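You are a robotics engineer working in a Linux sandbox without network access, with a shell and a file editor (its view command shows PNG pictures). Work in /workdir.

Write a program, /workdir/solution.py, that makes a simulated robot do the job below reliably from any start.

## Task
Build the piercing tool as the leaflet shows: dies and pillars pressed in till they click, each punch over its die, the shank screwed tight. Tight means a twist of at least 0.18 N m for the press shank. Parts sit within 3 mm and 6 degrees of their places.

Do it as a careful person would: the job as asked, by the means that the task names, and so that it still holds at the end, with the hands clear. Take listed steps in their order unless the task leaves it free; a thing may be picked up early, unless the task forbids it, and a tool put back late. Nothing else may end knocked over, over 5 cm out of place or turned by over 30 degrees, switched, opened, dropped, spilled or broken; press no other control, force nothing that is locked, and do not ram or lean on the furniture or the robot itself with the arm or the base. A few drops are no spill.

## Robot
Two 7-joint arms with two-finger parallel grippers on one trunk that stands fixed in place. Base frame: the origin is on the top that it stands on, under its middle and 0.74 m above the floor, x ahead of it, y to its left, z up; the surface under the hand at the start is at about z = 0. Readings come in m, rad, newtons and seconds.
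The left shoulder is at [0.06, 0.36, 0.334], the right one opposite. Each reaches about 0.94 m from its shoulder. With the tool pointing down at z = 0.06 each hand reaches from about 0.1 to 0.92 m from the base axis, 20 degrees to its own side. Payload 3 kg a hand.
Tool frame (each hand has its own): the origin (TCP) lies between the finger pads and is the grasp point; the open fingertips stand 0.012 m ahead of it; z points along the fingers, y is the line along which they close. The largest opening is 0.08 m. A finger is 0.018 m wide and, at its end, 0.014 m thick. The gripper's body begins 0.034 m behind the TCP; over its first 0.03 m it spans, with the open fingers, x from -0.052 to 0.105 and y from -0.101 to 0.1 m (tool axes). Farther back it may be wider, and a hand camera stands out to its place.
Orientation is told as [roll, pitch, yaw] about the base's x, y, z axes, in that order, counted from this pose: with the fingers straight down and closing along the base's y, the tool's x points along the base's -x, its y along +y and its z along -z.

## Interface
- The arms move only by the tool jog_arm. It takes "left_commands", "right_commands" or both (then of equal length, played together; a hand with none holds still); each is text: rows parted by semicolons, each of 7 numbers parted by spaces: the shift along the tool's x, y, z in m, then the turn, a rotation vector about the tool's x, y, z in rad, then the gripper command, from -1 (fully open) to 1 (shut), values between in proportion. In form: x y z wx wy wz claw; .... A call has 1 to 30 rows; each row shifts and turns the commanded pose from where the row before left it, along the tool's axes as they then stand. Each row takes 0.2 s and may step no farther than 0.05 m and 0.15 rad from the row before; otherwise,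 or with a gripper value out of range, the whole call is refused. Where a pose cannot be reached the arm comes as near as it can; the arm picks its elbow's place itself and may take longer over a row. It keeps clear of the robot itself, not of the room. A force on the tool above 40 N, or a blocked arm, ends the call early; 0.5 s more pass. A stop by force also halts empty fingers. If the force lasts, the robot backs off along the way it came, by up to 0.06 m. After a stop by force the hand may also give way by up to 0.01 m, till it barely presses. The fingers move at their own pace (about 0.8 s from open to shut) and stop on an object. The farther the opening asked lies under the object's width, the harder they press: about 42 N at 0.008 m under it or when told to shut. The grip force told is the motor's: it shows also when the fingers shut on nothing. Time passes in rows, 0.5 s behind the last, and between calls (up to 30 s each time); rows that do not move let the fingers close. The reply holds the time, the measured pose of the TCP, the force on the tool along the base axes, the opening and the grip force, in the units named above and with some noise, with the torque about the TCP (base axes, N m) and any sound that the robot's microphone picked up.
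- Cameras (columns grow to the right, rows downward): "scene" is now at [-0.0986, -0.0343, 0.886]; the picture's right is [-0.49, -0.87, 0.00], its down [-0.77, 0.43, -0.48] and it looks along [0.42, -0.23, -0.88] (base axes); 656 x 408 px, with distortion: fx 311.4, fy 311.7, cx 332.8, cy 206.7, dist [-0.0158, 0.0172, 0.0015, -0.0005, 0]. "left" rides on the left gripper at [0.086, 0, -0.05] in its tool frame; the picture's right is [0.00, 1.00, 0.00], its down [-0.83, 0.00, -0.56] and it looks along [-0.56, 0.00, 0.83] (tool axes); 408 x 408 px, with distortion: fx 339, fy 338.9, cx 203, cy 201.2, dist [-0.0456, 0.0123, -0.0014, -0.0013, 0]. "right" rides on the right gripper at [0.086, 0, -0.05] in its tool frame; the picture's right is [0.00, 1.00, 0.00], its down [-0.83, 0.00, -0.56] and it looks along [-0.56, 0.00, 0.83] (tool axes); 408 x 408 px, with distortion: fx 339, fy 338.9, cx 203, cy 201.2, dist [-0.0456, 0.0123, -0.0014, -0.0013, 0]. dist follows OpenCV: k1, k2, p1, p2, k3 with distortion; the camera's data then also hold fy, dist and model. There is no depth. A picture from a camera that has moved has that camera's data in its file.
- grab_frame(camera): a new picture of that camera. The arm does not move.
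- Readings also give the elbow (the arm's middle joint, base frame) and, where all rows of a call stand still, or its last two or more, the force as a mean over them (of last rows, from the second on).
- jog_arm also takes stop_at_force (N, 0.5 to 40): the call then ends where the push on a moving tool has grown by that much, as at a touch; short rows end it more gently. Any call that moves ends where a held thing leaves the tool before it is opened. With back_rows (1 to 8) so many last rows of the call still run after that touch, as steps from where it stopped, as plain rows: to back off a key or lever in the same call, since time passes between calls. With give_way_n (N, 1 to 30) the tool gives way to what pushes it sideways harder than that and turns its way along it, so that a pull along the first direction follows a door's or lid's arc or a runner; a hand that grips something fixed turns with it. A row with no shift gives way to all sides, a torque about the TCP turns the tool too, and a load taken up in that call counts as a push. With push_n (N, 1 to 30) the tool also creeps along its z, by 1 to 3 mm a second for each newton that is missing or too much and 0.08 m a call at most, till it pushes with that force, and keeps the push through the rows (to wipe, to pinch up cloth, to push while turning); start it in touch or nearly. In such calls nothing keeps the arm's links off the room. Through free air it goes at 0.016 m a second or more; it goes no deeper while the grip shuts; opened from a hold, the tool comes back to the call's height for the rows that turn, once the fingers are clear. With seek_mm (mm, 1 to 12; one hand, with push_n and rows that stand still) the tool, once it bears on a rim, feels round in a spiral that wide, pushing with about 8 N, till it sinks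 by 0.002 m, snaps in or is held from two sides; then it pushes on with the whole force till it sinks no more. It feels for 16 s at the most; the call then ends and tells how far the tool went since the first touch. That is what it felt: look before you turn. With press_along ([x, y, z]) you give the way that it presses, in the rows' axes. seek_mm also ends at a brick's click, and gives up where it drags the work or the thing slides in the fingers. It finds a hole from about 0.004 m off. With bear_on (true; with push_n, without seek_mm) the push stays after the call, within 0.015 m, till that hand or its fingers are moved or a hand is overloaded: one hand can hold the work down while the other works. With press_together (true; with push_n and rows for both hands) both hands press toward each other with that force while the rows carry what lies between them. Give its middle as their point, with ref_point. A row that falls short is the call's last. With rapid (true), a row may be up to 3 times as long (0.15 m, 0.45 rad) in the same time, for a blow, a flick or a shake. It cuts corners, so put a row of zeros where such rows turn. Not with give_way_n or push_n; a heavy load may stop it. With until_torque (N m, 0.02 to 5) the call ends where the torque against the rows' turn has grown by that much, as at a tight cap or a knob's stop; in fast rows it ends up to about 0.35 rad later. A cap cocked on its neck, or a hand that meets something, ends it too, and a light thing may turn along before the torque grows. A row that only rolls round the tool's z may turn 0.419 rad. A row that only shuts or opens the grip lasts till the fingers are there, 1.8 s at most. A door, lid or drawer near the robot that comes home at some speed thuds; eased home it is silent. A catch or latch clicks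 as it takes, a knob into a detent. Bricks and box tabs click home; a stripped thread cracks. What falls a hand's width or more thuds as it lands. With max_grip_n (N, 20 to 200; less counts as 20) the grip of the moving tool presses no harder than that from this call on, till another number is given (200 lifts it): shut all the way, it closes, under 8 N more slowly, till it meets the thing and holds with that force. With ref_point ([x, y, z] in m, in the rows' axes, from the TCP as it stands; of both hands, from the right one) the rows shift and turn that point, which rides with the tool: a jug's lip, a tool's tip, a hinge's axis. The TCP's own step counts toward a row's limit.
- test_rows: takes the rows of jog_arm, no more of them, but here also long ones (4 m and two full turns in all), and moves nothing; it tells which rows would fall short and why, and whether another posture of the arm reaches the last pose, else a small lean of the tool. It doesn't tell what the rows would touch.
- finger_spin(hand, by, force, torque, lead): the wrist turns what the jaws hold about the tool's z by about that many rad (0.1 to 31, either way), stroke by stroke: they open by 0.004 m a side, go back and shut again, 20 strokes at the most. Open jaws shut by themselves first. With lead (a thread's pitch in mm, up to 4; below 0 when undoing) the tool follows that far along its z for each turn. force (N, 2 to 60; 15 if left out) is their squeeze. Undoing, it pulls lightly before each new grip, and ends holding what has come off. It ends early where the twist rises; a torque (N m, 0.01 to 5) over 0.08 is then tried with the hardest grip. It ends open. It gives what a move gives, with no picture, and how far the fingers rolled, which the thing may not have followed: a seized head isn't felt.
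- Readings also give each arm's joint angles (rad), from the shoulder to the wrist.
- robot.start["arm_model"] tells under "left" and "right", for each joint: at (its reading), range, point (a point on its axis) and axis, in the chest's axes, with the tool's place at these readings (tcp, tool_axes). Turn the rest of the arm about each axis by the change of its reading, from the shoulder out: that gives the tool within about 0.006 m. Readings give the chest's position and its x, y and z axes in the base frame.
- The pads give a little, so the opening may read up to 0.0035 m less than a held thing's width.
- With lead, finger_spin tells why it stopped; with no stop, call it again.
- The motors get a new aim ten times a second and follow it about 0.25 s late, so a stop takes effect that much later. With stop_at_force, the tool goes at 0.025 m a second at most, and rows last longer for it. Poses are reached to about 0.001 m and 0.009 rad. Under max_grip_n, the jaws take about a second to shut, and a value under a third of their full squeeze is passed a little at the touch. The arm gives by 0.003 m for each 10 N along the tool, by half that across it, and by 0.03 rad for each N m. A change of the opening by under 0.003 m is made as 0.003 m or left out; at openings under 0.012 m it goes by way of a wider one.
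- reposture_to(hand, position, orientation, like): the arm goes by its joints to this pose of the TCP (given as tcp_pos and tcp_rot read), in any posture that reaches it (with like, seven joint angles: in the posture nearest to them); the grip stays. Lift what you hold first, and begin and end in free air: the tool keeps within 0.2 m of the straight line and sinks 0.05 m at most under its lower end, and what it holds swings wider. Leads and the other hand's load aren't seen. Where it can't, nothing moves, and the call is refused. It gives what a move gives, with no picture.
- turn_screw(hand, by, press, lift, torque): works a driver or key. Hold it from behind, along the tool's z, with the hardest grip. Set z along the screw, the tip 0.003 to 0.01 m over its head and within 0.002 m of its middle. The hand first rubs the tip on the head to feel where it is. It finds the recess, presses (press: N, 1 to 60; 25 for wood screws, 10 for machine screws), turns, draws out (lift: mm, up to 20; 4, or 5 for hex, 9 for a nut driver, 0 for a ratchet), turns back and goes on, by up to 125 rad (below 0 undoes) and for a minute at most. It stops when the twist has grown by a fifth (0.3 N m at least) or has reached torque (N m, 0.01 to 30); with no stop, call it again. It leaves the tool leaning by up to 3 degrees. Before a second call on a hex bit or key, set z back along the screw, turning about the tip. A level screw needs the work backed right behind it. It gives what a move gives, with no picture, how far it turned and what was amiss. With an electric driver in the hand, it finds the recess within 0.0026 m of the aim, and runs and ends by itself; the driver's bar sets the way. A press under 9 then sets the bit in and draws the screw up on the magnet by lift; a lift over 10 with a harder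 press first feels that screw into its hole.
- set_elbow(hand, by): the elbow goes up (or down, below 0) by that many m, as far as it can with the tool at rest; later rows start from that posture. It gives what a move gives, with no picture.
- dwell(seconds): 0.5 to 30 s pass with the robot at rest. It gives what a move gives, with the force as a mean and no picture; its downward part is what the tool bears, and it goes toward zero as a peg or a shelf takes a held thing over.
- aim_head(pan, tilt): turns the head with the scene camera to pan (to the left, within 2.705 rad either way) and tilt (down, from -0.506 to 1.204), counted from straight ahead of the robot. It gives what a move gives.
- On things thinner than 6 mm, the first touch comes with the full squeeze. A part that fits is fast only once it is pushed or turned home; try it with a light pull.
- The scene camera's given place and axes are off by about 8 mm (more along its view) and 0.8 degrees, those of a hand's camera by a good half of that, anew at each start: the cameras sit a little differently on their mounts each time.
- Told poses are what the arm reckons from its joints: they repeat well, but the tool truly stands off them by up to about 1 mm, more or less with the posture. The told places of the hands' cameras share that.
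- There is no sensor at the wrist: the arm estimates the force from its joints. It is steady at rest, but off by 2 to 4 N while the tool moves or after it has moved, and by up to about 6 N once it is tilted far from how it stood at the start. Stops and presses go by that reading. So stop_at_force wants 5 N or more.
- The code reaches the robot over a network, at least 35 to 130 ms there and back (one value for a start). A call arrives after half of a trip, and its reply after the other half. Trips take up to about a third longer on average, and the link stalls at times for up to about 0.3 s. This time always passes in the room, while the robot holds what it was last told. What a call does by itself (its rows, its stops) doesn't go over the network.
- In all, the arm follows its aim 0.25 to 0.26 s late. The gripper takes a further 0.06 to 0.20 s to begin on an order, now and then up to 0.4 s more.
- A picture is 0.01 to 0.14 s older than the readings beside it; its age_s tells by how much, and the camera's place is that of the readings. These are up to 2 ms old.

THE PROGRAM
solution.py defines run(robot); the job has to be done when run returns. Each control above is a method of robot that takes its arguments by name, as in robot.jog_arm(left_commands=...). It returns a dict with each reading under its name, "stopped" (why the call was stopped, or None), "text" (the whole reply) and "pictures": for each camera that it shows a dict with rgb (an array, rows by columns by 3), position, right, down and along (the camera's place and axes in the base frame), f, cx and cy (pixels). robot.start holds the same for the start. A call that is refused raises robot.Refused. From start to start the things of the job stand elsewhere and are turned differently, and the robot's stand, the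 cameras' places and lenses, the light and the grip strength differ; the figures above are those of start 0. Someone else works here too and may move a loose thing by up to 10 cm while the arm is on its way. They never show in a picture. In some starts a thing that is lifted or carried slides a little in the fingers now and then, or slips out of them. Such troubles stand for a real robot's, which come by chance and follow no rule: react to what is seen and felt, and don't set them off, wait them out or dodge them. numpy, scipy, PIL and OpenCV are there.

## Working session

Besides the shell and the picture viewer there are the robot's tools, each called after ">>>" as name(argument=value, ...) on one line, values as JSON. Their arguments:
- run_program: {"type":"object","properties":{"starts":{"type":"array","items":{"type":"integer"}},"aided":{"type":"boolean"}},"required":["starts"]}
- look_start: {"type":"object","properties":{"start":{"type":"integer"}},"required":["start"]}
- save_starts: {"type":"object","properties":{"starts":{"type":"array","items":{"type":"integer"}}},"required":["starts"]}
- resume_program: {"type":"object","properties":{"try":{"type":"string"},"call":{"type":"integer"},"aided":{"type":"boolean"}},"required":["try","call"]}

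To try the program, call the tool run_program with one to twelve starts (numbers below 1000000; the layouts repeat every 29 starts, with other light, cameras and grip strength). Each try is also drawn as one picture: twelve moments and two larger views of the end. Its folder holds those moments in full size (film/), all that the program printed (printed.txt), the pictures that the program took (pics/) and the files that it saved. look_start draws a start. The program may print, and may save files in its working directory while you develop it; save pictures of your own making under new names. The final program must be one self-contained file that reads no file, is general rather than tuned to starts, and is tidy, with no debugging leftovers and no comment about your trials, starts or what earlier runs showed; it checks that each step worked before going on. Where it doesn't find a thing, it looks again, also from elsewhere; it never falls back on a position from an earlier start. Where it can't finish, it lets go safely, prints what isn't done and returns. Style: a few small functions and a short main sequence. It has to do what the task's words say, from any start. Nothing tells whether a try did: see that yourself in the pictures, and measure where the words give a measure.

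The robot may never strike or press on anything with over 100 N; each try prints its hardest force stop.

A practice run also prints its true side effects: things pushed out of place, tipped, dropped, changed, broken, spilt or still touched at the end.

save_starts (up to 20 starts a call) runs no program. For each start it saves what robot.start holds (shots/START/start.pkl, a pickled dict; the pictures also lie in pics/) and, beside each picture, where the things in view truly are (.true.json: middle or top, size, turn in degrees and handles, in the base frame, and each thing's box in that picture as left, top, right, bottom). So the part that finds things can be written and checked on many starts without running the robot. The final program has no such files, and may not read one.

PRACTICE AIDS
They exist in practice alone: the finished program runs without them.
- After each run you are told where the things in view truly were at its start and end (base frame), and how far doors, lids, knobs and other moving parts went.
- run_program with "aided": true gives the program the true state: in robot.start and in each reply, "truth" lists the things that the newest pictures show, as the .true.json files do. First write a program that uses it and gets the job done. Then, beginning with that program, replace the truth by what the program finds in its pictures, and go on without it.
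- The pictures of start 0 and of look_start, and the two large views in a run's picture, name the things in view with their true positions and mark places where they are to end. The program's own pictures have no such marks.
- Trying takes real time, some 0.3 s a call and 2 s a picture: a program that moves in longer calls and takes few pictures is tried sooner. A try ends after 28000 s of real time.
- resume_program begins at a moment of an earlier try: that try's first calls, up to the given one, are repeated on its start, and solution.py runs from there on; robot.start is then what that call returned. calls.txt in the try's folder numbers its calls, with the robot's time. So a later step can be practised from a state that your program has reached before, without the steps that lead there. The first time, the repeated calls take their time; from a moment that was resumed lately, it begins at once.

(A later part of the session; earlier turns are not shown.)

View /workdir/tmp/o.png

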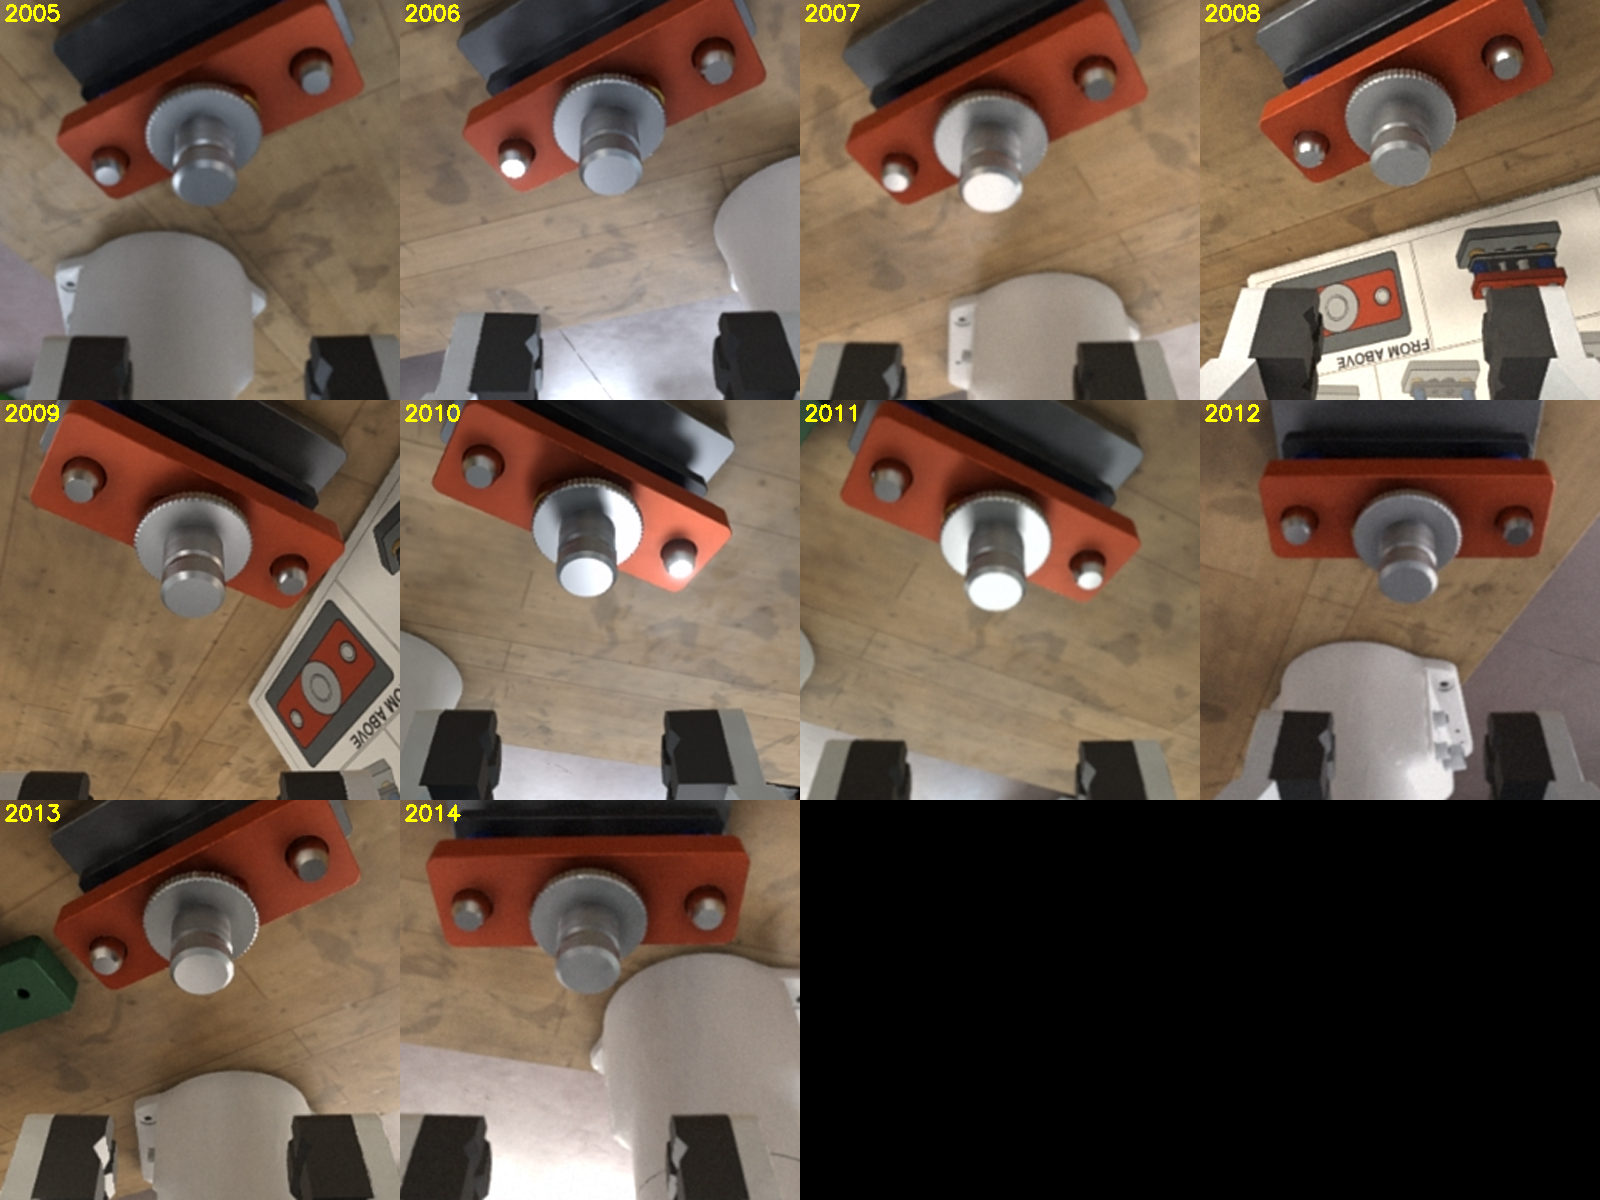

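View /workdir/tmp/o2.png

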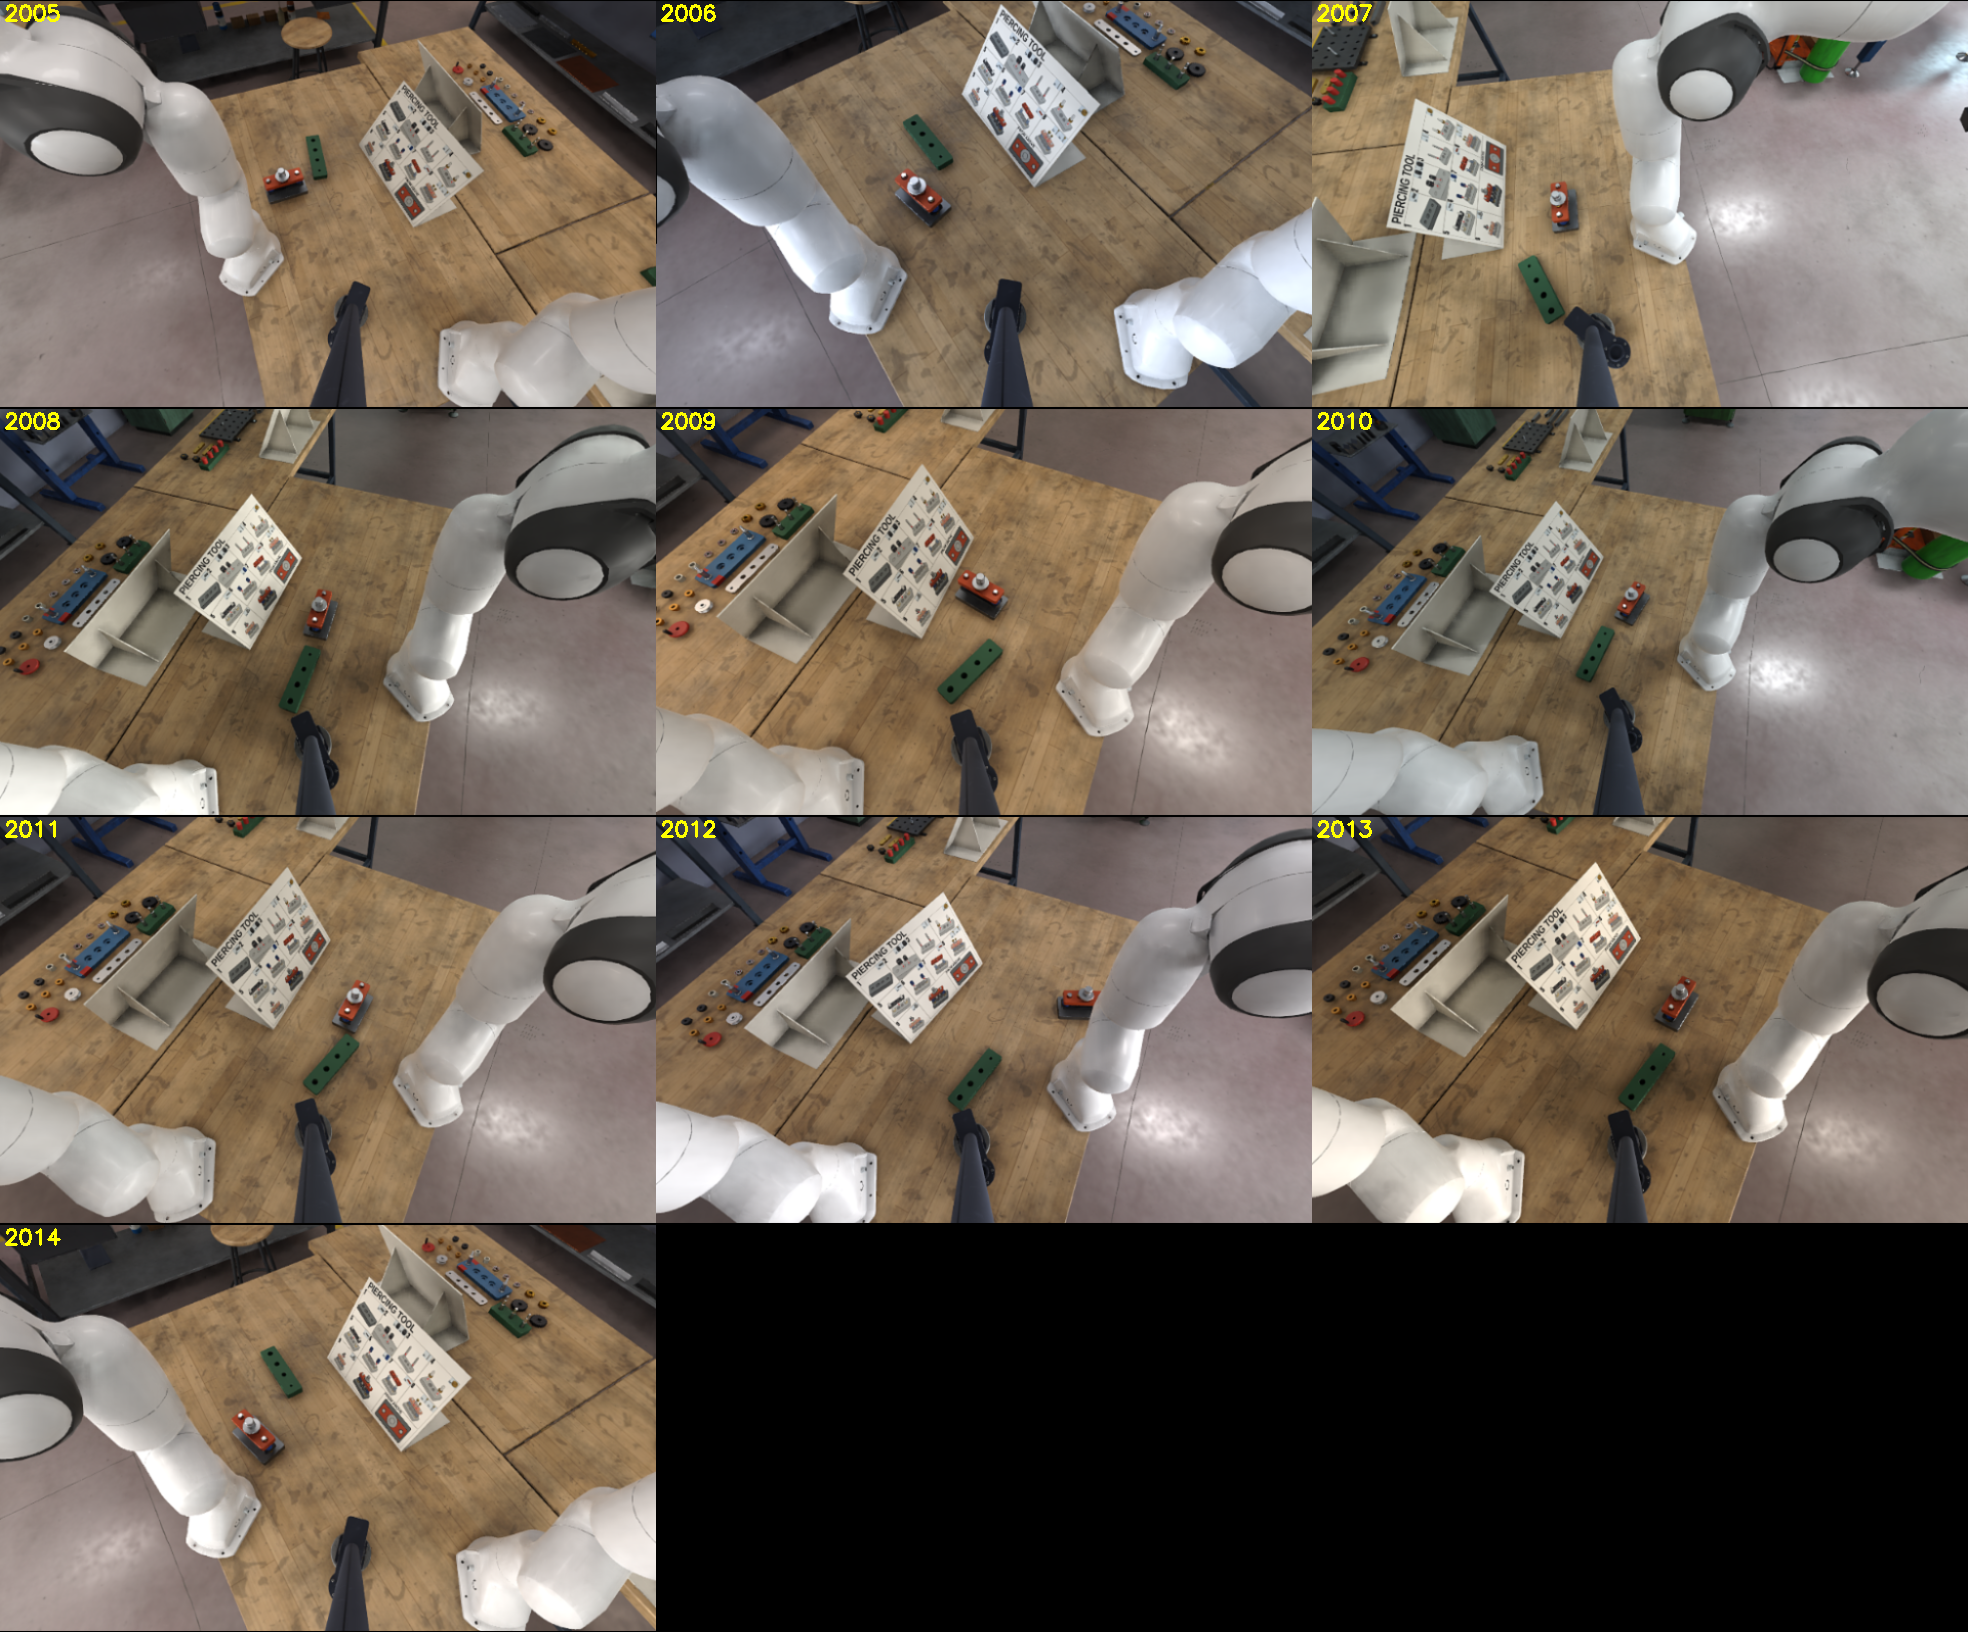

